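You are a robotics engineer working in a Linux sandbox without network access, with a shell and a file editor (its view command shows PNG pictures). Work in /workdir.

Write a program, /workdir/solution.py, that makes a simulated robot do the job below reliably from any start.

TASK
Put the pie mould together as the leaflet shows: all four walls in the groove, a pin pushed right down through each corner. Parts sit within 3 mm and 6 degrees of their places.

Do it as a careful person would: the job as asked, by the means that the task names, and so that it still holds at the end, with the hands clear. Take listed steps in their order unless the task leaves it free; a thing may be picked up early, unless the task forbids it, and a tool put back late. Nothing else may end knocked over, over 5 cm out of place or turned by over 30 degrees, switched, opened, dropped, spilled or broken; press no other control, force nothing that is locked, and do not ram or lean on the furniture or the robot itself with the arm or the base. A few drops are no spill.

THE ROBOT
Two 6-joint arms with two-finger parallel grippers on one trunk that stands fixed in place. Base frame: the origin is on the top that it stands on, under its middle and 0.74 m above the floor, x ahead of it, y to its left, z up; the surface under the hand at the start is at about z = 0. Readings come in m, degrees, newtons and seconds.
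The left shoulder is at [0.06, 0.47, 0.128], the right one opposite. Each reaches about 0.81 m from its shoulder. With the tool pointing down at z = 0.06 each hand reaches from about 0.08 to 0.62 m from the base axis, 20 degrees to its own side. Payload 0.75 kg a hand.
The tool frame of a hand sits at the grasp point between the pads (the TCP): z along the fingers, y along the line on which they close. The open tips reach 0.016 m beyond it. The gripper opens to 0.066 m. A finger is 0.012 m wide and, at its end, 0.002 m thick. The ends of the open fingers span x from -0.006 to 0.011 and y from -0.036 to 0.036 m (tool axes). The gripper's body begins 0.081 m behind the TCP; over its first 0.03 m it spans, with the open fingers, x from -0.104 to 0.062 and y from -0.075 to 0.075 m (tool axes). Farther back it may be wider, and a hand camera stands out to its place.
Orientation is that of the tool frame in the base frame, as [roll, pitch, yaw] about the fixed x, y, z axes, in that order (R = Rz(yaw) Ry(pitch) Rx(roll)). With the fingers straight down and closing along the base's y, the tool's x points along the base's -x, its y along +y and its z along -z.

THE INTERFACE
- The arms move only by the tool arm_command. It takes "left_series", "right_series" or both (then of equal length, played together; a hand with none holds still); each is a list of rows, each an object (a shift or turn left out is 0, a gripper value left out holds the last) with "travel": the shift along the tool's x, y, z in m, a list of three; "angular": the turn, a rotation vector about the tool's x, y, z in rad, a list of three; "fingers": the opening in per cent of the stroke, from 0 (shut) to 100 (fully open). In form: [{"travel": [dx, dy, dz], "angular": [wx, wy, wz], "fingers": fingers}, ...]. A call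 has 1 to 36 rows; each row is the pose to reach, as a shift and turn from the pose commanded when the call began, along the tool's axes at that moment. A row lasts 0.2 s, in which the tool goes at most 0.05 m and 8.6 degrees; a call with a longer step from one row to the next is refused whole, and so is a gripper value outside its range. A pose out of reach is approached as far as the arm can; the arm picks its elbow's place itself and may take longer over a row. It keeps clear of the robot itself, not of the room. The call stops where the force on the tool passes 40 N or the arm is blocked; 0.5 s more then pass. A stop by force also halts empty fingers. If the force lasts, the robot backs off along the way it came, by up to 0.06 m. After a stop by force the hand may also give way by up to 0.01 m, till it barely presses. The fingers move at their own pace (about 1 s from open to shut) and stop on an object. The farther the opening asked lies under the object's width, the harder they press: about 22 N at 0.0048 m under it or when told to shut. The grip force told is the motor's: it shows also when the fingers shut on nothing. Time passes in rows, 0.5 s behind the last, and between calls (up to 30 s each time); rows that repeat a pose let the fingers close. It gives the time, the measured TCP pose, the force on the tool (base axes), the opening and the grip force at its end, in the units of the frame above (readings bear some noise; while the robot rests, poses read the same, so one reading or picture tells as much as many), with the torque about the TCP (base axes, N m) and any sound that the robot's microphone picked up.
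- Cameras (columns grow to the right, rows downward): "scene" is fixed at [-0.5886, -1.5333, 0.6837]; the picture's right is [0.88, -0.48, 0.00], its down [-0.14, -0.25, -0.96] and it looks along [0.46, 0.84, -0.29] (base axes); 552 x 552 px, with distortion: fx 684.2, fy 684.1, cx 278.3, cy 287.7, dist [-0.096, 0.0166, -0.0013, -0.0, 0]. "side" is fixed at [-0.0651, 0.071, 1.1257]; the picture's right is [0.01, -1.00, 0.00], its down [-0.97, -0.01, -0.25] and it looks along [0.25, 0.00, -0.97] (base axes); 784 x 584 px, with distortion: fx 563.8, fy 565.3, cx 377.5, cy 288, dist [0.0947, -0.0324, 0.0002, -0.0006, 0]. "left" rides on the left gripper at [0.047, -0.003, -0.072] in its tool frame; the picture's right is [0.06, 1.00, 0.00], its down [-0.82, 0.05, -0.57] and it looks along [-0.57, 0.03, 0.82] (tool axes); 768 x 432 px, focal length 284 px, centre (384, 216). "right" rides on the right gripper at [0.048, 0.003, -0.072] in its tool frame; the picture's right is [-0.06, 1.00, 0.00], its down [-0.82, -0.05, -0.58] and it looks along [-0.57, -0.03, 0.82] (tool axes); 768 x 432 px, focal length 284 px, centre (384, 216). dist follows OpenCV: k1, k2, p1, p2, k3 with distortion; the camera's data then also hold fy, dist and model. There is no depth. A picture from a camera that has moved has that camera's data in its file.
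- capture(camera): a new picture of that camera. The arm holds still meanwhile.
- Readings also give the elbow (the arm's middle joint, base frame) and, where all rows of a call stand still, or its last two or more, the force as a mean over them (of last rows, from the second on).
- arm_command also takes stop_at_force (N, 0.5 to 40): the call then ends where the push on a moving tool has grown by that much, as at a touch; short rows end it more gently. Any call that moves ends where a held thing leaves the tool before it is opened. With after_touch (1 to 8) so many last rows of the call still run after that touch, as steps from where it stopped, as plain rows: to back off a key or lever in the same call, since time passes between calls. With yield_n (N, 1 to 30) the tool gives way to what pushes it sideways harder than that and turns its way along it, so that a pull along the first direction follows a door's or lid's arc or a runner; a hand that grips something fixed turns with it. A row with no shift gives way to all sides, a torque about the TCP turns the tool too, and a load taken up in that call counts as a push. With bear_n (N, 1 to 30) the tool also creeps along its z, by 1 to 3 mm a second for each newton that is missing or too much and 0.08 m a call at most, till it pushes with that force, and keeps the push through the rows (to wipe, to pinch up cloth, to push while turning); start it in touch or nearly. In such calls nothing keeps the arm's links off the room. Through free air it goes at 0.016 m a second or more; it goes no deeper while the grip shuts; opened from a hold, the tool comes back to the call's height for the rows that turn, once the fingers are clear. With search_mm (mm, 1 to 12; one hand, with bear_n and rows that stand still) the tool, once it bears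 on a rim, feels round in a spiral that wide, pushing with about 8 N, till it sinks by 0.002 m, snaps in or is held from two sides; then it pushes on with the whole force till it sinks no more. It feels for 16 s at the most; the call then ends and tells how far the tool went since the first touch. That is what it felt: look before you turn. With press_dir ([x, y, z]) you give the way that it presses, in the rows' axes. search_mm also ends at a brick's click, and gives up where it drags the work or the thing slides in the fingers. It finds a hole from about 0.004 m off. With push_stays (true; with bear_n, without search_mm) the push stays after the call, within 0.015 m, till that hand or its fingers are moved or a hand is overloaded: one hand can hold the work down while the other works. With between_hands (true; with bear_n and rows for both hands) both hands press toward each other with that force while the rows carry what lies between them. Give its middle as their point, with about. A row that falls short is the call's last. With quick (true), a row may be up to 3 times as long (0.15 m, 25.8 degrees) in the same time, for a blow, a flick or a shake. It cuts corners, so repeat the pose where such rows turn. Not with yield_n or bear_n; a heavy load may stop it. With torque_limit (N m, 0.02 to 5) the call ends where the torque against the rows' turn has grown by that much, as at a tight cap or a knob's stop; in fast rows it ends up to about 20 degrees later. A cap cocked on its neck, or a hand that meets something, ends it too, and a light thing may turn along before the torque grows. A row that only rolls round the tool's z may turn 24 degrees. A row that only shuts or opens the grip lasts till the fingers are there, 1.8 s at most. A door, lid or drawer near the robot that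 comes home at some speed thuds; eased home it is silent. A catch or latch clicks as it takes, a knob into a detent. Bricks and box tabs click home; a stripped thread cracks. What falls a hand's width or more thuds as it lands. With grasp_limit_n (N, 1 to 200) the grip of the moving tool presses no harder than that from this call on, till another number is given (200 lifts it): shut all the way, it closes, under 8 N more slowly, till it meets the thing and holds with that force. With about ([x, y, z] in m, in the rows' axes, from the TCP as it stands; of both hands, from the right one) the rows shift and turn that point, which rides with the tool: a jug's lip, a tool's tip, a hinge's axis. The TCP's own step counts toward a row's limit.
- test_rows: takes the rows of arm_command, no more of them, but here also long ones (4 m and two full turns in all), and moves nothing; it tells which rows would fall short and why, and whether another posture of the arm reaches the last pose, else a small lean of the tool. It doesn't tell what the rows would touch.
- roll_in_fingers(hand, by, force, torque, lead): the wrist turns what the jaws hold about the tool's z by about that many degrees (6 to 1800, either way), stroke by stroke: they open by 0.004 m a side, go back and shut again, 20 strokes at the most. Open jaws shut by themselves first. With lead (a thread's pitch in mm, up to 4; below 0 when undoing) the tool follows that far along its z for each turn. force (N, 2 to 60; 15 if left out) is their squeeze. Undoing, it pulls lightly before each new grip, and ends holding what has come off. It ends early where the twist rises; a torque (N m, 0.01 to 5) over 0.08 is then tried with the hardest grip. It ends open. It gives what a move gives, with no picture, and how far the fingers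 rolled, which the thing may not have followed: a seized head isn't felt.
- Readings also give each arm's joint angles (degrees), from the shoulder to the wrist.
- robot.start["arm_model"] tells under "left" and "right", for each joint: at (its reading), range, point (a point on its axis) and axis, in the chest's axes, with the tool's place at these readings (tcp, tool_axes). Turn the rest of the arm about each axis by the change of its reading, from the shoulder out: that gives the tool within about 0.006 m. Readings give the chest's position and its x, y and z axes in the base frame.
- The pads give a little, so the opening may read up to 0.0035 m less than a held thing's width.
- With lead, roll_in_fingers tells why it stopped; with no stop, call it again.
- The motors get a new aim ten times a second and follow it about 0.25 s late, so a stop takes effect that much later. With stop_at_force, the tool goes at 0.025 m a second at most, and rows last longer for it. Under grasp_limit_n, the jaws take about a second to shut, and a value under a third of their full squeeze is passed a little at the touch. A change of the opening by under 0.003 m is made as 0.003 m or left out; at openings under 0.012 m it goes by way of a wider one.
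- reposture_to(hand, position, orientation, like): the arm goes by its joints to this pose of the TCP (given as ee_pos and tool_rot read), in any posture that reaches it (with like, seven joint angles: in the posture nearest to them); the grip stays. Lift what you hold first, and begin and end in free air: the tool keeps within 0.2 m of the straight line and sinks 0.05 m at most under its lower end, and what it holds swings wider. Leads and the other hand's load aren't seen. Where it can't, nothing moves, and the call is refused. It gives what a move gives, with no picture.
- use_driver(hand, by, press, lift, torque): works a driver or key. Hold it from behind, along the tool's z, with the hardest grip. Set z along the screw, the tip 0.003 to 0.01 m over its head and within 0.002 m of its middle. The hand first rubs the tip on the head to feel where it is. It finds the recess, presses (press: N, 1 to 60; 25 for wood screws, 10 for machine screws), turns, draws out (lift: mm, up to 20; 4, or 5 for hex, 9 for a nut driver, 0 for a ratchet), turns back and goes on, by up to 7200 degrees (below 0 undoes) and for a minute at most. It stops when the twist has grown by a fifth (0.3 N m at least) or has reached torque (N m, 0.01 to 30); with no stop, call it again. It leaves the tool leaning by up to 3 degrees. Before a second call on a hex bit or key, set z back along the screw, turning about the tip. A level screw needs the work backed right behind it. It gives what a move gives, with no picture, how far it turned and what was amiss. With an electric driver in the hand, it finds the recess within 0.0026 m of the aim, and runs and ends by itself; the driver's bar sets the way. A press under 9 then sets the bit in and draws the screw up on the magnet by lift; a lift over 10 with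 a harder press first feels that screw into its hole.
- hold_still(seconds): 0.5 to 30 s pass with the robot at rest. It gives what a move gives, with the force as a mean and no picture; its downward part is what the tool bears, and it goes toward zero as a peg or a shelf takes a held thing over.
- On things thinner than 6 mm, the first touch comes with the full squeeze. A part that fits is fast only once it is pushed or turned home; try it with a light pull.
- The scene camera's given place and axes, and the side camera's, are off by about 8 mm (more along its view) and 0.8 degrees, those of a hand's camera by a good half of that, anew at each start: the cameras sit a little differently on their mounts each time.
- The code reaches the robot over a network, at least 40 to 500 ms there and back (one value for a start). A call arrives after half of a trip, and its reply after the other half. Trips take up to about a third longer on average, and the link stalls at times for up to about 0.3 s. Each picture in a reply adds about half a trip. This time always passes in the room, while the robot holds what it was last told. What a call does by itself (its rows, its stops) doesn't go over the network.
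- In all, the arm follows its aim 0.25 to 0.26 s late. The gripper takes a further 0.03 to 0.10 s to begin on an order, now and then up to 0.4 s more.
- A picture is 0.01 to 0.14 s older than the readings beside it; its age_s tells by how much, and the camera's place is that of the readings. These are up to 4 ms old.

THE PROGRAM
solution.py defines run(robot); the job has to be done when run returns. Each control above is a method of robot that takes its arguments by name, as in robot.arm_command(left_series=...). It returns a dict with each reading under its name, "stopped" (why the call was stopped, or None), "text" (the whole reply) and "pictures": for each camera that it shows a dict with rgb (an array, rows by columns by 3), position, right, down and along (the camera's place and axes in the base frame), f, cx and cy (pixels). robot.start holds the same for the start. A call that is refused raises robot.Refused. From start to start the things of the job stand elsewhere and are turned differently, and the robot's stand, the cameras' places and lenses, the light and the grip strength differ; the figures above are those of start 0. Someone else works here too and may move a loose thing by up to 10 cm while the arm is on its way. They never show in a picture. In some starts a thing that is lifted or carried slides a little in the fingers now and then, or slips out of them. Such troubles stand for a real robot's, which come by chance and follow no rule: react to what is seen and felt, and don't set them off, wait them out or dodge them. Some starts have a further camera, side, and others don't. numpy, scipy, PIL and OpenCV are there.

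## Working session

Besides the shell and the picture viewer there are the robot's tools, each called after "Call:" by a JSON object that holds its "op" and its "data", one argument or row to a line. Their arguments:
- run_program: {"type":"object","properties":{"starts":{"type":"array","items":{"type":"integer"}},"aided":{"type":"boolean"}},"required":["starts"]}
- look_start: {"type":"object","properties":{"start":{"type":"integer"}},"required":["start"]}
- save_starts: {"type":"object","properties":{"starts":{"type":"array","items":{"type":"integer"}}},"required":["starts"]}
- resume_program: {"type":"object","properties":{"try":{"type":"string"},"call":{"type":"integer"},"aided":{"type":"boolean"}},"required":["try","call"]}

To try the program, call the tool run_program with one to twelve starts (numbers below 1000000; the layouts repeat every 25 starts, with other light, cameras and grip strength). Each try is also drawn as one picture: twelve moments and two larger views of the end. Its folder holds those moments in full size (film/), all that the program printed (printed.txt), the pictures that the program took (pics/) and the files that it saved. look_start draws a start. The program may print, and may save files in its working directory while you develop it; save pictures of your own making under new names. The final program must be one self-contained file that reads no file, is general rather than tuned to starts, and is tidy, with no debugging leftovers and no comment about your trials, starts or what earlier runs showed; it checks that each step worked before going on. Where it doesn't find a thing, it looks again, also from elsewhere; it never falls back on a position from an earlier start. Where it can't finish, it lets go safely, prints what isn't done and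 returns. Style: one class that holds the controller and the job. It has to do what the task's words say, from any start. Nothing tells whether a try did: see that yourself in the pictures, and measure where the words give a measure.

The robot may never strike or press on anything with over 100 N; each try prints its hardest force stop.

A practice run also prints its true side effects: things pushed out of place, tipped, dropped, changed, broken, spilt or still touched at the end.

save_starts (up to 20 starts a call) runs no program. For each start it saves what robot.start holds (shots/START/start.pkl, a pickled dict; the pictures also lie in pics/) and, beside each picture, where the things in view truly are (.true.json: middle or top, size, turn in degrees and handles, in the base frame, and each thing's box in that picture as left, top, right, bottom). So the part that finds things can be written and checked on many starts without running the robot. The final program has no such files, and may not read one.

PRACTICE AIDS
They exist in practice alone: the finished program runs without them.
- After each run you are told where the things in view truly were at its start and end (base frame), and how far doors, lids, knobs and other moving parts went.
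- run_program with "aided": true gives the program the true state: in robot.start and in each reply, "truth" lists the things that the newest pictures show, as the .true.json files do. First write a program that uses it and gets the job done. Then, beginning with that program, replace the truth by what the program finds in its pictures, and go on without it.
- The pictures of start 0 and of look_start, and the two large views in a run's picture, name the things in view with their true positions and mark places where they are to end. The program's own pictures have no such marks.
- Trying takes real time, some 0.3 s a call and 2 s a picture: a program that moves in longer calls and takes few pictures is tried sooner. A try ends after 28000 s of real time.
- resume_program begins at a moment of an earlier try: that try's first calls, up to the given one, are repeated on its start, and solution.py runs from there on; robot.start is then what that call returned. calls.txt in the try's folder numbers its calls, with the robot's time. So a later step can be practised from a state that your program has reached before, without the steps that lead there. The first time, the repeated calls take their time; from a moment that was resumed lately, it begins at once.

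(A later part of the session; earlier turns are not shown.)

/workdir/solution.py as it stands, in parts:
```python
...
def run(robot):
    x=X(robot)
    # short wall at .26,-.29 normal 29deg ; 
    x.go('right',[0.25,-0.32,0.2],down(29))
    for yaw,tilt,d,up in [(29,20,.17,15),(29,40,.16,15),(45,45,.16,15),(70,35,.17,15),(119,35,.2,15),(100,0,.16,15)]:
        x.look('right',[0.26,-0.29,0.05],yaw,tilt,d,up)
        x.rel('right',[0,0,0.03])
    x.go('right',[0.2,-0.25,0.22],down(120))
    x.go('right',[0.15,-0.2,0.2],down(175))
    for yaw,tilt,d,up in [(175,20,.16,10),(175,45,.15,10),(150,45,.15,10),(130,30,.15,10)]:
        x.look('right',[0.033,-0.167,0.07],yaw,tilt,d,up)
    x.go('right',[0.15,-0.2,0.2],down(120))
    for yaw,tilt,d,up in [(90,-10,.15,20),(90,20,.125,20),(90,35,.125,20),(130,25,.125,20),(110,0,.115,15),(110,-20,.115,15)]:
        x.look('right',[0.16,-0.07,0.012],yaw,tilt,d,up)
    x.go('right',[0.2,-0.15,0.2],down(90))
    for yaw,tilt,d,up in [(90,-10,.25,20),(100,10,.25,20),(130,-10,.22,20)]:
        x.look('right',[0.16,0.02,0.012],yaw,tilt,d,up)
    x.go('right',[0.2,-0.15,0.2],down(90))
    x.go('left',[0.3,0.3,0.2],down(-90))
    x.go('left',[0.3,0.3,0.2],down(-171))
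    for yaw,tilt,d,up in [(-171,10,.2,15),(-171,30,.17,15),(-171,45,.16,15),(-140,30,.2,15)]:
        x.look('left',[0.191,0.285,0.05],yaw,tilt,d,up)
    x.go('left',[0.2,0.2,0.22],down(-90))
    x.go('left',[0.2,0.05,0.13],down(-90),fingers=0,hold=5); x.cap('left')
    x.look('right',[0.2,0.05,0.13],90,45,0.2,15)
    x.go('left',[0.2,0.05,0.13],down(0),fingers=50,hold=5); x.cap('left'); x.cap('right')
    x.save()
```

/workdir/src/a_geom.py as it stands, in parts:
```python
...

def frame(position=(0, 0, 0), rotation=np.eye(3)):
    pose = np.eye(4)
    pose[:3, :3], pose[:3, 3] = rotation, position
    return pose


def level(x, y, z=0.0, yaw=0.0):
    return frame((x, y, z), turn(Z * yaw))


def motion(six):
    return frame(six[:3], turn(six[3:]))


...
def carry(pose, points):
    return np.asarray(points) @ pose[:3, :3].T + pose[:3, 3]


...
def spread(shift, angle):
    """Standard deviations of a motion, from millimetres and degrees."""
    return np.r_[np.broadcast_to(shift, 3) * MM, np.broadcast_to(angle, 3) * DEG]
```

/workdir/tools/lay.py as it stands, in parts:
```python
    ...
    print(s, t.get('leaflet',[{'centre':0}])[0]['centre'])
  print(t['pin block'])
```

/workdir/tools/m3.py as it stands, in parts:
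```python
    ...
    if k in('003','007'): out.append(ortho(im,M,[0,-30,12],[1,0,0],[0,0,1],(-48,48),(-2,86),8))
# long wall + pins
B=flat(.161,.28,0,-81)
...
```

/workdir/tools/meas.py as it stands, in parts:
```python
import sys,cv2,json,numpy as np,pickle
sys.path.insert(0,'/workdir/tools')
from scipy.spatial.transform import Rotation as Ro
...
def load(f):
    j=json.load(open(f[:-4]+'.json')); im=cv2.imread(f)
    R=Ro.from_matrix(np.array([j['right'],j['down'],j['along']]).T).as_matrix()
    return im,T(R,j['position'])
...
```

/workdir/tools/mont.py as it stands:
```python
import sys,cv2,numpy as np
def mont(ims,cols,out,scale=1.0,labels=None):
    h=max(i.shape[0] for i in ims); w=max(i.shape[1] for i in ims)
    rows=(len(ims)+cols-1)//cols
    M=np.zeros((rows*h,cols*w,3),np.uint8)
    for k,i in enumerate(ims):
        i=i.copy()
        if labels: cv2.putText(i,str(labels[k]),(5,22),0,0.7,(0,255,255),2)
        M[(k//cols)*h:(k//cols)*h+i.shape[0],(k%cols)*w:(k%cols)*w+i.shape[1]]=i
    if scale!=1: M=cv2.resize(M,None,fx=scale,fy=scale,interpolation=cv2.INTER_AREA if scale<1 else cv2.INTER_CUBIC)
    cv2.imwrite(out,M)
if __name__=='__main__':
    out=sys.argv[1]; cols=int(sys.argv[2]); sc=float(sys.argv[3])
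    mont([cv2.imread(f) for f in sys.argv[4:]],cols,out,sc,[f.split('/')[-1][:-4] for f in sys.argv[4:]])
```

View /workdir/view/m.png

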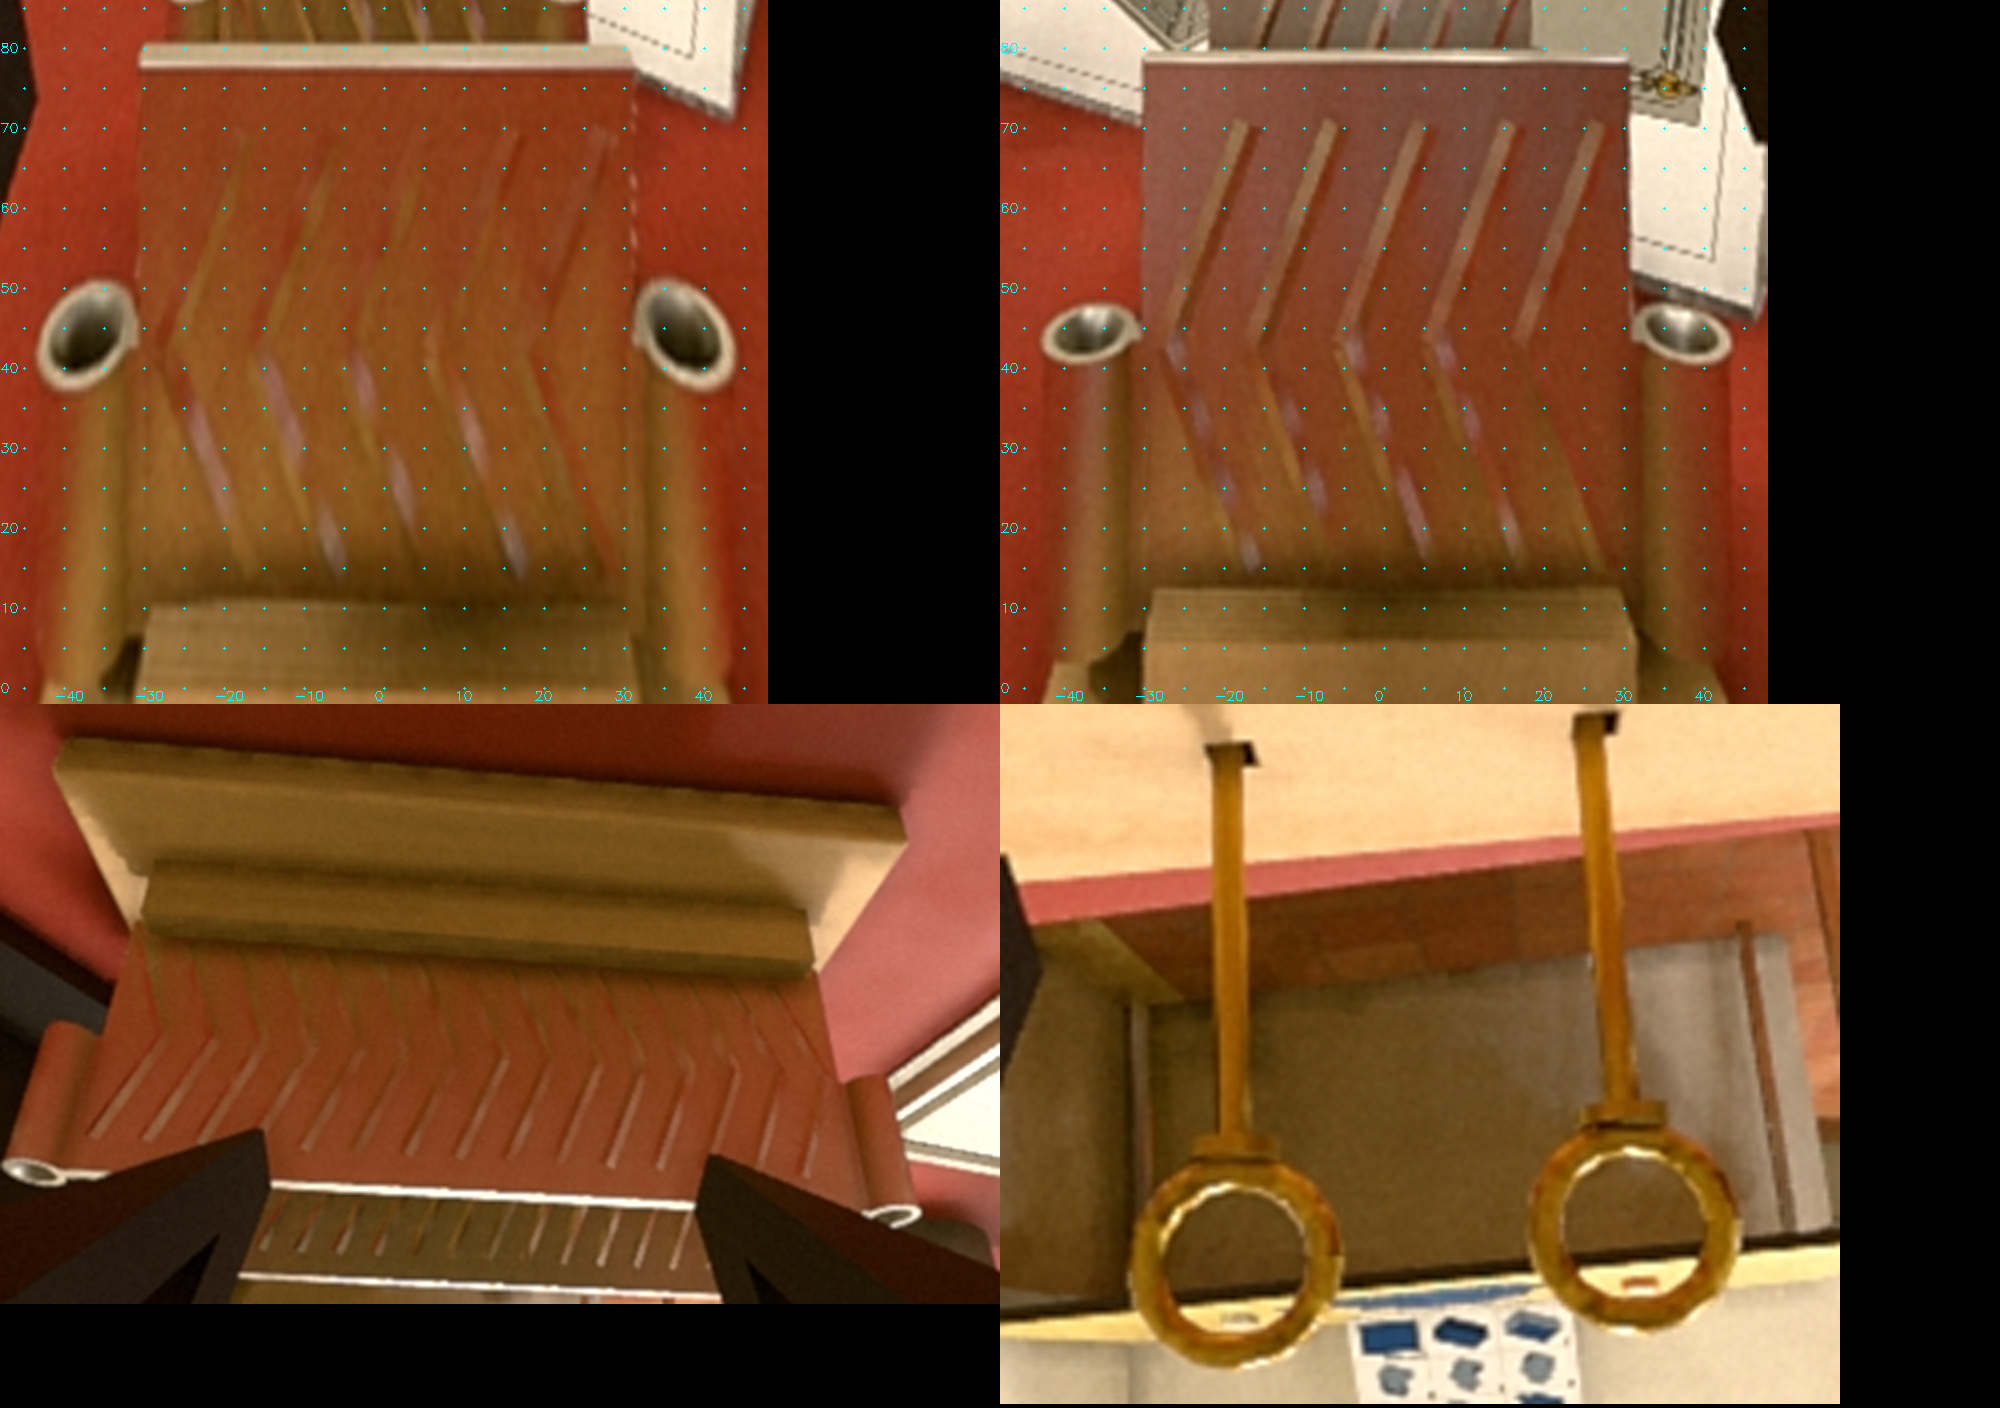

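```bash
cd /workdir/src; cat > b_shapes.py <<'E'


# ---------------------------------------------------------------- the parts, in millimetres

CORNER_X, CORNER_Y = 92.0, 37.0
GROOVE_FLOOR, BASE_TOP = 4.0, 14.0
WALL_HEIGHT, KNUCKLE_JOINT, KNUCKLE_RADIUS, MOUTH_RADIUS = 80.0, 45.0, 5.5, 4.25
RACK_TOP, RACK_SLOT = 12.0, 30.0
BLOCK_TOP, BLOCK_FLOOR, BLOCK_HOLES = 36.0, 6.0, (-67.5, -22.5, 22.5, 67.5)
PIN_SHAFT, PIN_EYE, EYE_RADIUS = 78.0, 92.0, 12.0

# What an edge looks like from its inner side: less red than the table, lighter, darker, yellower, or just different.
SOLID, LIGHT, DARK, BRASS, ANY = range(5)
CHANNELS = np.array([(-0.6, 1.3, 0), (0, 0.5, 0.5), (0, -0.5, -0.5), (0.3, 0.6, -1.2)], np.float32)


def edge(start, end, inward, kind, weight=1.0, step=3.0):
    """Samples of a straight edge, as rows of point, tangent, inward direction, kind and weight."""
    start, end = np.array(start, float), np.array(end, float)
    count = max(1, round(norm(end - start) / step))
    points = start + np.outer((np.arange(count) + 0.5) / count, end - start)
    rest = np.r_[(end - start) / norm(end - start), inward, kind, weight]
    return np.c_[points * MM, np.tile(rest, (count, 1))]


def circle(centre, radius, kind, weight=1.0, count=14):
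    angle = np.arange(count) * 2 * math.pi / count
    out = np.c_[np.cos(angle), np.sin(angle), 0 * angle]
    return np.c_[(centre + radius * out) * MM, np.cross(Z, out), -out, np.tile((kind, weight), (count, 1))]


def oblong(half_x, half_y, z, kind, weight=1.0, gap=0.0, centre=(0, 0), step=3.0):
    """The four edges of a level rectangle, stopping short of the corners by gap."""
    mid = np.r_[centre, z]
    return np.vstack([edge(mid + s * a * u - (b - gap) * v, mid + s * a * u + (b - gap) * v, -s * u, kind, weight, step)
                      for a, b, u, v in ((half_x, half_y, X, Y), (half_y, half_x, Y, X)) for s in (1, -1)])


def shape(edges=(), boxes=(), blocks=(), rods=(), eye=False):
    """Fixed edges; boxes that hide what lies behind them; blocks, rods and a pin's eye, which show their outline."""
    return SimpleNamespace(edges=np.vstack([np.zeros((0, 11)), *edges]), blocks=blocks, rods=rods, eye=eye,
                           boxes=np.array([*boxes, *blocks], float).reshape(-1, 2, 3) * MM)


def base_shape():
    x, y, z = CORNER_X, CORNER_Y, BASE_TOP
    edges = [oblong(106, 51, GROOVE_FLOOR, SOLID), oblong(x - 3.9, y - 3.9, z, ANY, 0.6, 6),
             oblong(x + 8.2, y + 8.2, z, ANY, 0.3, 14, step=4)]
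    for sx in (1, -1):
        for sy in (1, -1):
            edges.append(circle((sx * x, sy * y, z), MOUTH_RADIUS, DARK))
    return shape(edges, [((-x - 8, -y - 8, 0), (x + 8, y + 8, z - 0.3))])


def wall_shape(half, low, high):
    """A wall standing on the middle of its lower edge, with a knuckle from low to high at each end."""
    end, top = half - 6.5, WALL_HEIGHT
    edges, rods, boxes = [], [], [((-end, -1.3, 0.3), (end, 1.3, top - 0.3))]
    for s in (1, -1):
        edges += [edge((-end, s * 1.5, top), (end, s * 1.5, top), -s * Y, LIGHT),
                  circle((s * half, 0, high), KNUCKLE_RADIUS, LIGHT),
                  circle((s * half, 0, high), MOUTH_RADIUS, DARK, 0.7, 10)]
        if high < top:
            edges.append(edge((s * end, -1.5, top), (s * end, 1.5, top), -s * X, LIGHT, 1.5, 1.5))
        bare = (high + 3, top) if high < top else (11, low - 3)
        edges.append(edge((s * end, 0, bare[0]), (s * end, 0, bare[1]), -s * X, ANY, 0.15))
        rods.append((s * half, low, high, KNUCKLE_RADIUS, ANY, 0.3))
        boxes.append(((s * half - 4.2, -4.2, low), (s * half + 4.2, 4.2, high - 0.3)))
    edges.append(edge((2 - end, 0, 0), (end - 2, 0, 0), Z, ANY, 0.3))
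    return shape(edges, boxes, rods=rods)


def rack_shape(half, rail):
    rails = [((-rail, y + a, RACK_TOP), (rail, y + b, 28.5)) for y in (RACK_SLOT, -RACK_SLOT) for a, b in ((-9, -2), (2, 9))]
    return shape(boxes=rails, blocks=[((-half, -60, 0), (half, 60, RACK_TOP))])


def block_shape():
    holes = [oblong(3.2, 3.2, BLOCK_TOP, DARK, 0.6, 0.6, (x, 0), 2.5) for x in BLOCK_HOLES]
    return shape(holes, blocks=[((-90, -30, 0), (90, 30, BLOCK_TOP))])


def pin_shape():
    """A pin standing on its point, its eye in the x-z plane."""
    boxes = [((-1.5, -1.5, 3), (1.5, 1.5, PIN_SHAFT)), ((-3.7, -3.7, PIN_SHAFT + 0.3), (3.7, 3.7, PIN_SHAFT + 2.5)),
             ((-11, -1.2, PIN_EYE - 4), (-9, 1.2, PIN_EYE + 4)), ((9, -1.2, PIN_EYE - 4), (11, 1.2, PIN_EYE + 4))]
    return shape([circle((0, 0, PIN_SHAFT + 1.5), 5.0, BRASS, 0.6, 12)], boxes,
                 rods=[(0, 5, PIN_SHAFT, 2.0, BRASS, 1.0)], eye=True)


SHAPES = {'base': base_shape(), 'narrow rack': rack_shape(43, 28.3), 'wide rack': rack_shape(95, 80),
          'pin block': block_shape(), 'short wall': wall_shape(CORNER_Y, 10.5, KNUCKLE_JOINT),
          'long wall': wall_shape(CORNER_X, KNUCKLE_JOINT + 0.5, WALL_HEIGHT), 'pin': pin_shape()}


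def outline(model, eye):
    """All edge samples of a shape for a camera at eye, given in the shape's frame."""
    rows, eye = [model.edges], eye / MM
    for corners in np.array(model.blocks, float).reshape(-1, 2, 3):
        facing = np.array([eye < corners[0], eye > corners[1]])
        for axis in range(3):
            a, b = (axis + 1) % 3, (axis + 2) % 3
            for i in (0, 1):
                for j in (0, 1):
                    if facing[i, a] != facing[j, b]:
                        ends = corners.copy()
                        ends[:, a], ends[:, b] = corners[i, a], corners[j, b]
                        rows.append(edge(*ends, corners.mean(0) - ends.mean(0), SOLID))
    for x, low, high, radius, kind, weight in model.rods:
        toward = (eye - x * X) * (1, 1, 0)
        side = np.cross(Z, toward) / max(norm(toward), 1e-6)
        for s in (1, -1):
            foot = x * X + s * radius * side
            rows.append(edge(foot + low * Z, foot + high * Z, -s * side, kind, weight))
    if model.eye:
        angle = np.radians(np.arange(-55, 236, 12))
        out = np.c_[np.cos(angle), 0 * angle, np.sin(angle)]
        core, tangent = PIN_EYE * Z + (EYE_RADIUS - 2) * out, np.cross(Y, out)
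        side = np.cross(tangent, eye - core)
        side /= norm(side, axis=1)[:, None]
        for s in (1, -1):
            rows.append(np.c_[(core + 2 * s * side) * MM, tangent, -s * side, np.tile((BRASS, 0.7), (len(core), 1))])
    return np.vstack(rows)
E
cat > c_vision.py <<'E'


# ---------------------------------------------------------------- fitting shapes to pictures

def make_view(picture):
    """A picture made ready for measuring: undistorted, with the dark arms and fingers masked."""
    rgb, f = np.ascontiguousarray(picture['rgb'][..., :3], np.uint8), picture['f']
    focal, centre = np.array([f, picture.get('fy', f)]), np.array([picture['cx'], picture['cy']]) - 0.5
    if picture.get('dist') is not None:
        matrix = np.array([[focal[0], 0, centre[0]], [0, focal[1], centre[1]], [0, 0, 1]])
        rgb = cv2.undistort(rgb, matrix, np.array(picture['dist'], float))
    image = cv2.GaussianBlur(rgb.astype(np.float32), (0, 0), 0.6)
    peak = image.max(2)
    dark = (peak < 0.33 * np.percentile(peak, 80)).astype(np.uint8)
    dark = cv2.morphologyEx(dark, cv2.MORPH_OPEN, np.ones((9, 9), np.uint8)) | (
        dark & cv2.dilate(cv2.erode(dark, np.ones((9, 9), np.uint8)), np.ones((31, 31), np.uint8)))
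    axes = Rotation.from_matrix(np.array([picture['right'], picture['down'], picture['along']], float).T).as_matrix()
    return SimpleNamespace(image=image, focal=focal, centre=centre, pose=frame(picture['position'], axes), maps=None,
                           dark=dark, blocked=cv2.dilate(dark, np.ones((5, 5), np.uint8)))


def pixels(view, points):
    return points[..., :2] / np.maximum(points[..., 2:], 1e-3) * view.focal + view.centre


def rays(view, uv):
    uv = np.asarray(uv, float)
    return np.concatenate([(uv - view.centre) / view.focal, np.ones(uv.shape[:-1] + (1,))], -1)


def sample(image, uv):
    uv = uv.astype(np.float32)
    return cv2.remap(image, uv[..., 0], uv[..., 1], cv2.INTER_LINEAR, borderMode=cv2.BORDER_REPLICATE)


def in_sight(view, uv, margin=3):
    height, width = view.blocked.shape
    inside = ((uv > margin) & (uv < (width - 1 - margin, height - 1 - margin))).all(-1)
    at = np.clip(np.rint(uv), 0, (width - 1, height - 1)).astype(int)
    return inside & (view.blocked[at[..., 1], at[..., 0]] == 0)


def hidden(points, scene):
    """Which points (camera frame) lie behind a box of the scene, a list of (name, pose in the camera frame)."""
    result = np.zeros(len(points), bool)
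    for name, pose in scene:
        boxes, back = SHAPES[name].boxes, inv(pose)
        way = points @ back[:3, :3].T + 1e-12
        reach = (boxes[None] - back[:3, 3]) / way[:, None, None]
        enter, leave = reach.min(2).max(2), reach.max(2).min(2)
        result |= ((enter < leave) & (leave > 0) & (enter < 1 - 0.7 * MM / norm(points, axis=1)[:, None])).any(1)
    return result


def samples_of(view, scene, index):
    """The edge samples of one member of a scene that nothing in the scene hides."""
    name, pose = scene[index]
    rows = outline(SHAPES[name], inv(pose)[:3, 3])
    points = carry(pose, rows[:, :3])
    keep = (points[:, 2] > 0.02) & ~hidden(points, scene)
    rows, points = rows[keep], points[keep]
    uv = pixels(view, points)
    along = (pixels(view, points + 1e-4 * rows[:, 3:6] @ pose[:3, :3].T) - uv) * 10
    length = norm(along, axis=1) + 1e-9
    normal = along[:, ::-1] * (1, -1) / length[:, None]
    inward = pixels(view, points + 1e-5 * rows[:, 6:9] @ pose[:3, :3].T) - uv
    normal *= np.where((normal * inward).sum(1) < 0, -1, 1)[:, None]
    return SimpleNamespace(local=rows[:, :3], uv=uv, normal=normal, kind=rows[:, 9].astype(int),
                           weight=rows[:, 10] * np.clip(length, 0.1, 1.0))


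def contrast(step, kind):
    """How much a colour step across an edge (samples, places, 3) looks like that kind of edge."""
    signed = np.einsum('npc,nc->np', step, CHANNELS[np.minimum(kind, BRASS)])
    return np.where((kind == ANY)[:, None], norm(step, axis=2) * 0.6, signed)


def find_edges(view, found, reach):
    """For each sample the offset along its normal to the likeliest edge, and that edge's clearness from 0 to 1."""
    if not len(found.uv):
        return np.zeros(0), np.zeros(0)
    places = np.arange(-reach - 1.5, reach + 1.51, 0.5)
    line = found.uv[:, None] + places[None, :, None] * found.normal[:, None]
    along = found.normal[:, None, ::-1] * (1, -1)
    profile = (sample(view.image, line - along) + sample(view.image, line) + sample(view.image, line + along)) / 3
    response, places = contrast(profile[:, 2:] - profile[:, :-2], found.kind), places[1:-1]
    before, middle, after = response[:, :-2], response[:, 1:-1], response[:, 2:]
    clear = np.where((middle >= before) & (middle > after) & in_sight(view, line[:, 2:-2]),
                     np.clip((middle - 2) / (np.abs(middle) + 6), 0, 1), 0)
    best = (clear * np.exp(-(places[1:-1] / reach) ** 2)).argmax(1)
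    a, b, c = (values[np.arange(len(best)), best] for values in (before, middle, after))
    offset = places[1:-1][best] + 0.5 * np.clip(0.5 * (a - c) / np.minimum(a - 2 * b + c, -1e-6), -0.5, 0.5)
    return offset, clear[np.arange(len(best)), best]


def edge_maps(view):
    """Half-size maps of how near each kind of edge lies, for 12 directions and three degrees of blur."""
    if view.maps is None:
        free = (1 - view.blocked).astype(np.float32)
        slopes = [[cv2.Sobel(view.image @ channel, -1, dx, 1 - dx, scale=1 / 8) * free for dx in (1, 0)]
                  for channel in CHANNELS[[SOLID, LIGHT, BRASS]]]
        maps = np.array([[cv2.dilate(gx * math.cos(a) + gy * math.sin(a), np.ones((2, 2), np.uint8), anchor=(0, 0))[::2, ::2]
                          for a in np.arange(12) * math.pi / 6] for gx, gy in slopes])
        maps = np.clip((maps - 2) / (np.abs(maps) + 8), 0, 1)
        either = np.maximum(maps[0], maps[1])
        maps = np.array([maps[0], maps[1], np.roll(maps[1], 6, 0), maps[2], np.maximum(either, np.roll(either, 6, 0))])
        maps = (maps * 255).astype(np.uint8).reshape(60, *maps.shape[2:])
        view.maps = [np.array([np.maximum(cv2.blur(cv2.dilate(m, np.ones((size, size), np.uint8)), (size, size)),
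                                          view.blocked[::2, ::2] * 70) for m in maps]) for size in (5, 3, 1)]
    return view.maps


def gather(views, scenes, x, used):
    """The edge samples for parameters x, each with the derivative of its pixel by the parameters."""
    here, nudged = scenes(x), [scenes(x + step) for step in np.eye(len(x)) * 1e-5]
    result = []
    for v, view in enumerate(views):
        for index in range(len(here[v])):
            if used is None or index in used[v]:
                found = samples_of(view, here[v], index)
                found.view, found.key = view, (v, index)
                found.slope = np.stack([pixels(view, carry(other[v][index][1], found.local)) - found.uv
                                        for other in nudged], 2) / 1e-5
                result.append(found)
    return result


def rough_guesses(views, scenes, sigma, used, count):
    """The best few distinct parameter sets from a random search over the prior."""
    random = np.random.default_rng(0)
    parts = gather(views, scenes, np.zeros(len(sigma)), used)
    share = min(1.0, 260 / max(1, sum(len(part.uv) for part in parts)))
    picks = [(random.random(len(part.uv)) < share) & (np.abs(part.uv - part.view.centre) < part.view.centre + 30).all(1)
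             for part in parts]
    if not any(pick.any() for pick in picks):
        return []
    slope = np.vstack([part.slope[pick].reshape(-1, len(sigma)) for part, pick in zip(parts, picks)]) * sigma
    power, modes = np.linalg.eigh(slope.T @ slope / len(slope))
    swarm = random.normal(size=(5000, len(sigma)))
    swarm[0] = 0
    for blur, jitter in ((0, 4.0), (0, 2.5), (1, 1.5), (1, 1.0), (2, 0.0)):
        score = -0.7 * (swarm ** 2).sum(1)
        for part, pick in zip(parts, picks):
            maps = edge_maps(part.view)[blur]
            uv = part.uv[pick] + np.tensordot(swarm * sigma, part.slope[pick], (1, 2))
            limit = np.array(maps.shape[:0:-1]) - 1
            at = np.clip(np.rint(uv / 2 - 0.25), 0, limit).astype(np.int32)
            layer = part.kind[pick] * 12 + np.rint(np.arctan2(*part.normal[pick].T[::-1]) * 6 / math.pi).astype(int) % 12
            inside = ((at > 0) & (at < limit)).all(2)
            score += np.where(inside, maps[layer, at[..., 1], at[..., 0]], 70) @ part.weight[pick] / 255
        swarm = swarm[np.argsort(-score)[:80]]
        if jitter:
            step = np.minimum(jitter / np.sqrt(np.maximum(power, 1e-9)), 0.5)
            swarm = np.r_[swarm, np.repeat(swarm, 20, 0) + (random.normal(size=(1600, len(sigma))) * step) @ modes.T * 0.7]
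    chosen = []
    for guess in swarm:
        if len(chosen) < count and all(np.sqrt(np.mean((slope @ (guess - other)) ** 2)) > 1.5 for other in chosen):
            chosen.append(guess)
    return [guess * sigma for guess in chosen]


def polish(views, scenes, sigma, used, x, reaches):
    """Robust least squares on the distances between sampled and seen edges."""
    for reach in reaches:
        parts, rows, offsets, weights = gather(views, scenes, x, used), [], [], []
        for part in parts:
            part.offset, part.clear = find_edges(part.view, part, reach)
            rows.append(np.einsum('nkp,nk->np', part.slope, part.normal))
            offsets.append(part.offset)
            weights.append(part.clear * part.weight)
        rows, offsets, weights, step = np.vstack(rows), np.concatenate(offsets), np.concatenate(weights), 0 * x
        for _ in range(6):
            trust = weights / (1 + ((offsets - rows @ step) / (0.3 * reach)) ** 2) * 3 / reach
            firmness = rows.T @ (rows * trust[:, None]) + np.diag(sigma ** -2.0)
            step = np.linalg.solve(firmness, rows.T @ (trust * offsets) - x / sigma ** 2)
        x = x + step
    seen, match = {}, {}
    for part in parts:
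        visible = part.weight * in_sight(part.view, part.uv)
        miss = part.offset - np.einsum('nkp,nk->np', part.slope, part.normal) @ step
        seen[part.key] = visible.sum()
        match[part.key] = (visible * part.clear * np.exp(-(miss / 1.1) ** 2)).sum() / max(visible.sum(), 1e-6)
    score = sum((match[key] - 0.25) * seen[key] for key in seen) - 1.5 * ((x / sigma) ** 2).sum()
    return SimpleNamespace(x=x, cover=inv(firmness), seen=seen, match=match, score=score)


def fit(views, scenes, sigma, used=None, guesses=3):
    """The parameters, about zero with deviations sigma, for which scenes(x) best matches the views."""
    starts = [np.zeros(len(sigma))] + (rough_guesses(views, scenes, sigma, used, guesses) if guesses else [])
    best = max((polish(views, scenes, sigma, used, x, (4, 3, 2)) for x in starts), key=lambda result: result.score)
    return polish(views, scenes, sigma, used, best.x, (2, 1.5, 1.5))
E
cat > ../tools/dv.py <<'E'
import sys,json,pickle,time,glob,os
sys.path.insert(0,'/workdir/tools')
from mont import mont
for _f in ('a_geom','b_shapes','c_vision'): exec(compile(open(f'/workdir/src/{_f}.py').read(),_f,'exec'))
np.set_printoptions(precision=2,suppress=True,linewidth=200)
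def pic(f):
    j=json.load(open(f[:-4]+'.json')); j['rgb']=cv2.imread(f)[...,::-1]; return j
def overlay(view,scene,sc=2,box=None,label=None):
    im=np.clip(view.image,0,255).astype('u1')[...,::-1].copy()
    im[view.blocked>0]=(im[view.blocked>0]*.7+(50,0,0)).astype('u1')
    x0,y0,x1,y1=box or (0,0,im.shape[1],im.shape[0])
    im=cv2.resize(im[y0:y1,x0:x1],None,fx=sc,fy=sc,interpolation=cv2.INTER_CUBIC)
    for i in range(len(scene)):
        s=samples_of(view,scene,i); o,c=find_edges(view,s,1.5)
        for u,oo,cc,v in zip(s.uv,o,c,in_sight(view,s.uv)):
            if v:
                u=(u-(x0,y0)+.5)*sc-.5
                cv2.circle(im,(int(u[0]*8),int(u[1]*8)),7,(0,255,0) if cc>.25 and abs(oo)<1 else (255,0,255),-1,cv2.LINE_AA,3)
    if label: cv2.putText(im,str(label),(4,16),0,.5,(0,255,255),1)
    return im
def mm(six): return np.r_[six[:3]*1000,six[3:]/DEG].round(2)
def station(name):
    if name=='base': return [('base',frame())]
    if name=='pin block': return [(name,frame())]+[('pin',level(x*MM,0,BLOCK_FLOOR*MM)) for x in BLOCK_HOLES]
    return [(name,frame())]+[('short wall' if name[0]=='n' else 'long wall',level(0,s*RACK_SLOT*MM,RACK_TOP*MM)) for s in (1,-1)]
E
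cat > ../tools/t1.py <<'E'
from dv import *
W={'base':level(.159,.019,0,88*DEG),'narrow rack':level(.286,-.276,0,-61*DEG),'wide rack':level(.161,.28,0,-81*DEG),'pin block':level(.034,-.169,0,-95*DEG)}
L={'base':'4/006 4/009 4/013 4/016 4/019 4/023 5/037 5/039 5/042 5/044 5/046 5/048 5/052 5/054 5/057 5/074 5/079','narrow rack':'4/048 4/052 4/056 5/003 5/007 5/010 5/013 5/017 5/020','wide rack':'4/026 4/030 4/033 4/037 4/040 5/063 5/066 5/068 5/070','pin block':'4/063 4/066 5/027 5/029 5/031 5/033'}
out={};res=[]
for n,l in L.items():
    for k in l.split():
        f=glob.glob(f'/workdir/runs/00{k[0]}_start0/pics/{k[2:]}_*.png')[0]; t=time.time()
        v=make_view(pic(f)); st=station(n)
        sc=lambda x:[[(a,inv(v.pose@motion(x))@W[n]@p) for a,p in st]]
        r=fit([v],sc,spread((6,6,10),3),guesses=4)
        print(n,k,f[-9:-4],mm(r.x),mm(np.sqrt(np.diag(r.cover))),np.array(list(r.match.values())),round(time.time()-t,1))
        out.setdefault(n,[]).append(overlay(v,sc(r.x)[0],1.2,(120,0,650,400),k)); res.append((n,f,v.pose@motion(r.x),v.pose))
pickle.dump(res,open('/tmp/res.pkl','wb'))
mont(out['narrow rack'][:3]+out['wide rack'][:6]+out['pin block'][:3],3,'/workdir/view/m.png')
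E
cd ../tools; python3 t1.py
```

```text
base 4/006 _left [  6.94  -0.21 -12.59   1.61   1.09  -0.74] [1.16 1.07 0.57 0.31 0.24 0.11] [0.6] 0.2
base 4/009 _left [  5.03  -0.59 -11.97   1.14   1.58  -0.96] [0.94 0.66 0.31 0.25 0.25 0.08] [0.62] 0.2
base 4/013 _left [  2.2   -5.21 -16.32   1.58  -0.75  -2.62] [0.85 0.41 0.14 0.11 0.21 0.14] [0.64] 0.2
base 4/016 _left [  1.46  -6.86 -15.9    1.23  -0.24  -2.75] [0.35 0.17 0.14 0.06 0.13 0.09] [0.56] 0.2
base 4/019 _left [  2.63  -7.38 -16.66   1.18  -0.13  -2.5 ] [0.4  0.43 0.25 0.12 0.16 0.1 ] [0.55] 0.2
base 4/023 _left [  4.48  -6.61 -16.86   1.35  -1.3   -2.27] [1.57 1.48 0.76 0.31 0.3  0.19] [0.66] 0.2
base 5/037 right [-0.44  2.99 17.28  1.34 -3.44 -2.63] [0.48 0.24 0.11 0.07 0.16 0.07] [0.66] 0.2
base 5/039 right [ 0.47 -2.08 16.06  1.2  -0.66 -3.91] [0.29 0.16 0.08 0.06 0.09 0.1 ] [0.62] 0.2
base 5/042 right [ 1.39 -3.94 14.93  1.68  0.91 -3.27] [0.29 0.19 0.12 0.08 0.09 0.1 ] [0.59] 0.2
base 5/044 right [ 0.43 -3.82 14.97  3.77  0.33 -1.8 ] [0.31 0.28 0.1  0.11 0.11 0.11] [0.69] 0.2
base 5/046 right [-0.15  1.06 16.64  2.53 -2.56 -3.55] [0.33 0.21 0.1  0.09 0.14 0.09] [0.63] 0.2
base 5/048 right [ 0.3   5.24 15.69  2.56 -4.1  -2.58] [0.46 0.23 0.08 0.1  0.21 0.07] [0.55] 0.2
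base 5/052 right [ 2.74  2.46 19.67  0.79 -4.   -0.64] [1.36 1.3  0.55 0.28 0.29 0.14] [0.67] 0.2
base 5/054 right [-2.14  1.7  19.12  2.08 -2.25 -2.3 ] [1.28 1.3  0.73 0.28 0.24 0.22] [0.69] 0.2
base 5/057 right [-1.52  3.58 17.63  2.85 -2.81 -0.98] [1.07 0.93 0.36 0.24 0.24 0.1 ] [0.69] 0.2
base 5/074 _left [ 10.88  -8.7  -12.84   1.17  -2.94  -3.93] [1.24 0.88 0.63 0.24 0.29 0.22] [0.71] 0.2
base 5/079 _left [  4.21  -0.15 -12.43   1.77   1.69  -0.7 ] [1.12 1.09 0.52 0.32 0.25 0.11] [0.6] 0.1
narrow rack 4/048 right [ 0.73  0.46 15.55 -1.41 -2.9  -2.7 ] [0.36 0.15 0.16 0.06 0.11 0.08] [0.73 0.55 0.65] 0.2
narrow rack 4/052 right [ 0.08  0.81 14.75 -1.19 -2.66 -2.93] [0.35 0.15 0.14 0.06 0.14 0.07] [0.69 0.39 0.64] 0.3
narrow rack 4/056 right [-2.36  1.56 12.03  3.68 -0.72 -1.61] [0.15 0.18 0.12 0.07 0.07 0.06] [0.66 0.54 0.53] 0.2
narrow rack 5/003 right [ 0.06  1.65 14.18 -1.5  -1.05 -2.98] [0.58 0.23 0.18 0.09 0.19 0.09] [0.7  0.44 0.54] 0.3
narrow rack 5/007 right [ 1.55  2.26 13.08 -1.86  1.48 -2.28] [1.4  0.36 0.32 0.14 0.49 0.14] [0.63 0.57 0.46] 0.2
narrow rack 5/010 right [-0.88 -0.26 11.62  0.51  0.57 -2.7 ] [0.66 0.33 0.33 0.13 0.22 0.11] [0.59 0.41 0.5 ] 0.2
narrow rack 5/013 right [ 1.14 -3.3   8.87  3.1  -0.03 -1.4 ] [0.36 0.28 0.2  0.1  0.11 0.09] [0.68 0.52 0.54] 0.2
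narrow rack 5/017 right [ 2.83 -1.91 12.12  3.68  1.22  1.42] [0.33 0.42 0.25 0.13 0.1  0.07] [0.6  0.52 0.63] 0.2
narrow rack 5/020 right [-2.18  1.6  12.33  2.97 -1.78 -2.05] [0.21 0.27 0.16 0.09 0.08 0.06] [0.72 0.55 0.57] 0.2
wide rack 4/026 _left [  1.67  -7.05 -14.08   0.82  -1.46  -2.3 ] [0.17 0.79 0.41 0.17 0.05 0.04] [0.73 0.67 0.74] 0.3
wide rack 4/030 _left [  1.33  -6.38 -13.81   1.19  -1.21  -2.52] [0.14 0.46 0.25 0.1  0.05 0.04] [0.74 0.7  0.62] 0.3
wide rack 4/033 _left [  1.58  -7.2  -14.4    1.04  -1.54  -2.09] [0.23 0.63 0.28 0.13 0.05 0.05] [0.74 0.66 0.66] 0.3
wide rack 4/037 _left [  5.24   1.06 -10.65   2.6    1.41  -0.27] [0.63 0.19 0.17 0.06 0.14 0.04] [0.73 0.74 0.69] 0.3
wide rack 4/040 _left [  4.78   1.04 -10.49   2.54   1.62  -0.43] [0.56 0.16 0.13 0.06 0.14 0.04] [0.73 0.74 0.61] 0.3
wide rack 5/063 _left [ -4.53  -4.81 -10.86  -2.23   0.93  -0.41] [0.82 0.25 0.19 0.07 0.18 0.05] [0.63 0.74 0.81] 0.3
wide rack 5/066 _left [ -3.15  -3.63 -13.28  -2.29   1.32   0.2 ] [0.66 0.27 0.17 0.09 0.15 0.07] [0.58 0.68 0.62] 0.3
wide rack 5/068 _left [ -2.72   1.12 -13.36  -1.23   1.47   0.78] [0.81 0.34 0.17 0.11 0.19 0.1 ] [0.52 0.48 0.39] 0.3
wide rack 5/070 _left [ -0.96  -2.39 -12.18  -2.12   0.96   0.09] [0.56 0.31 0.19 0.08 0.13 0.06] [0.54 0.69 0.53] 0.3
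pin block 4/063 right [-7.04  0.4  20.28 -0.58 -1.74 -1.5 ] [0.27 0.78 0.39 0.21 0.08 0.08] [0.8  0.03 0.37 0.26 0.  ] 0.3
pin block 4/066 right [ 0.25  7.89 23.48  0.06  0.17 -0.61] [0.43 0.25 0.2  0.09 0.12 0.07] [0.71 0.01 0.16 0.13 0.23] 0.3
pin block 5/027 right [ 2.74 -8.67 11.39  2.74 -0.06  0.1 ] [0.27 0.39 0.23 0.13 0.09 0.05] [0.57 0.   0.46 0.47 0.  ] 0.3
pin block 5/029 right [ 5.65 -7.87 11.83  3.34  0.89  1.91] [0.32 0.4  0.22 0.16 0.12 0.04] [0.6  0.01 0.41 0.33 0.02] 0.3
pin block 5/031 right [ 4.73 -7.65 12.33  3.7   1.01  1.13] [0.27 0.43 0.2  0.16 0.1  0.07] [0.75 0.01 0.53 0.3  0.03] 0.3
pin block 5/033 right [-0.9  -7.91 12.84  2.65 -0.28 -0.98] [0.21 0.29 0.16 0.1  0.08 0.07] [0.69 0.03 0.53 0.43 0.05] 0.3
```

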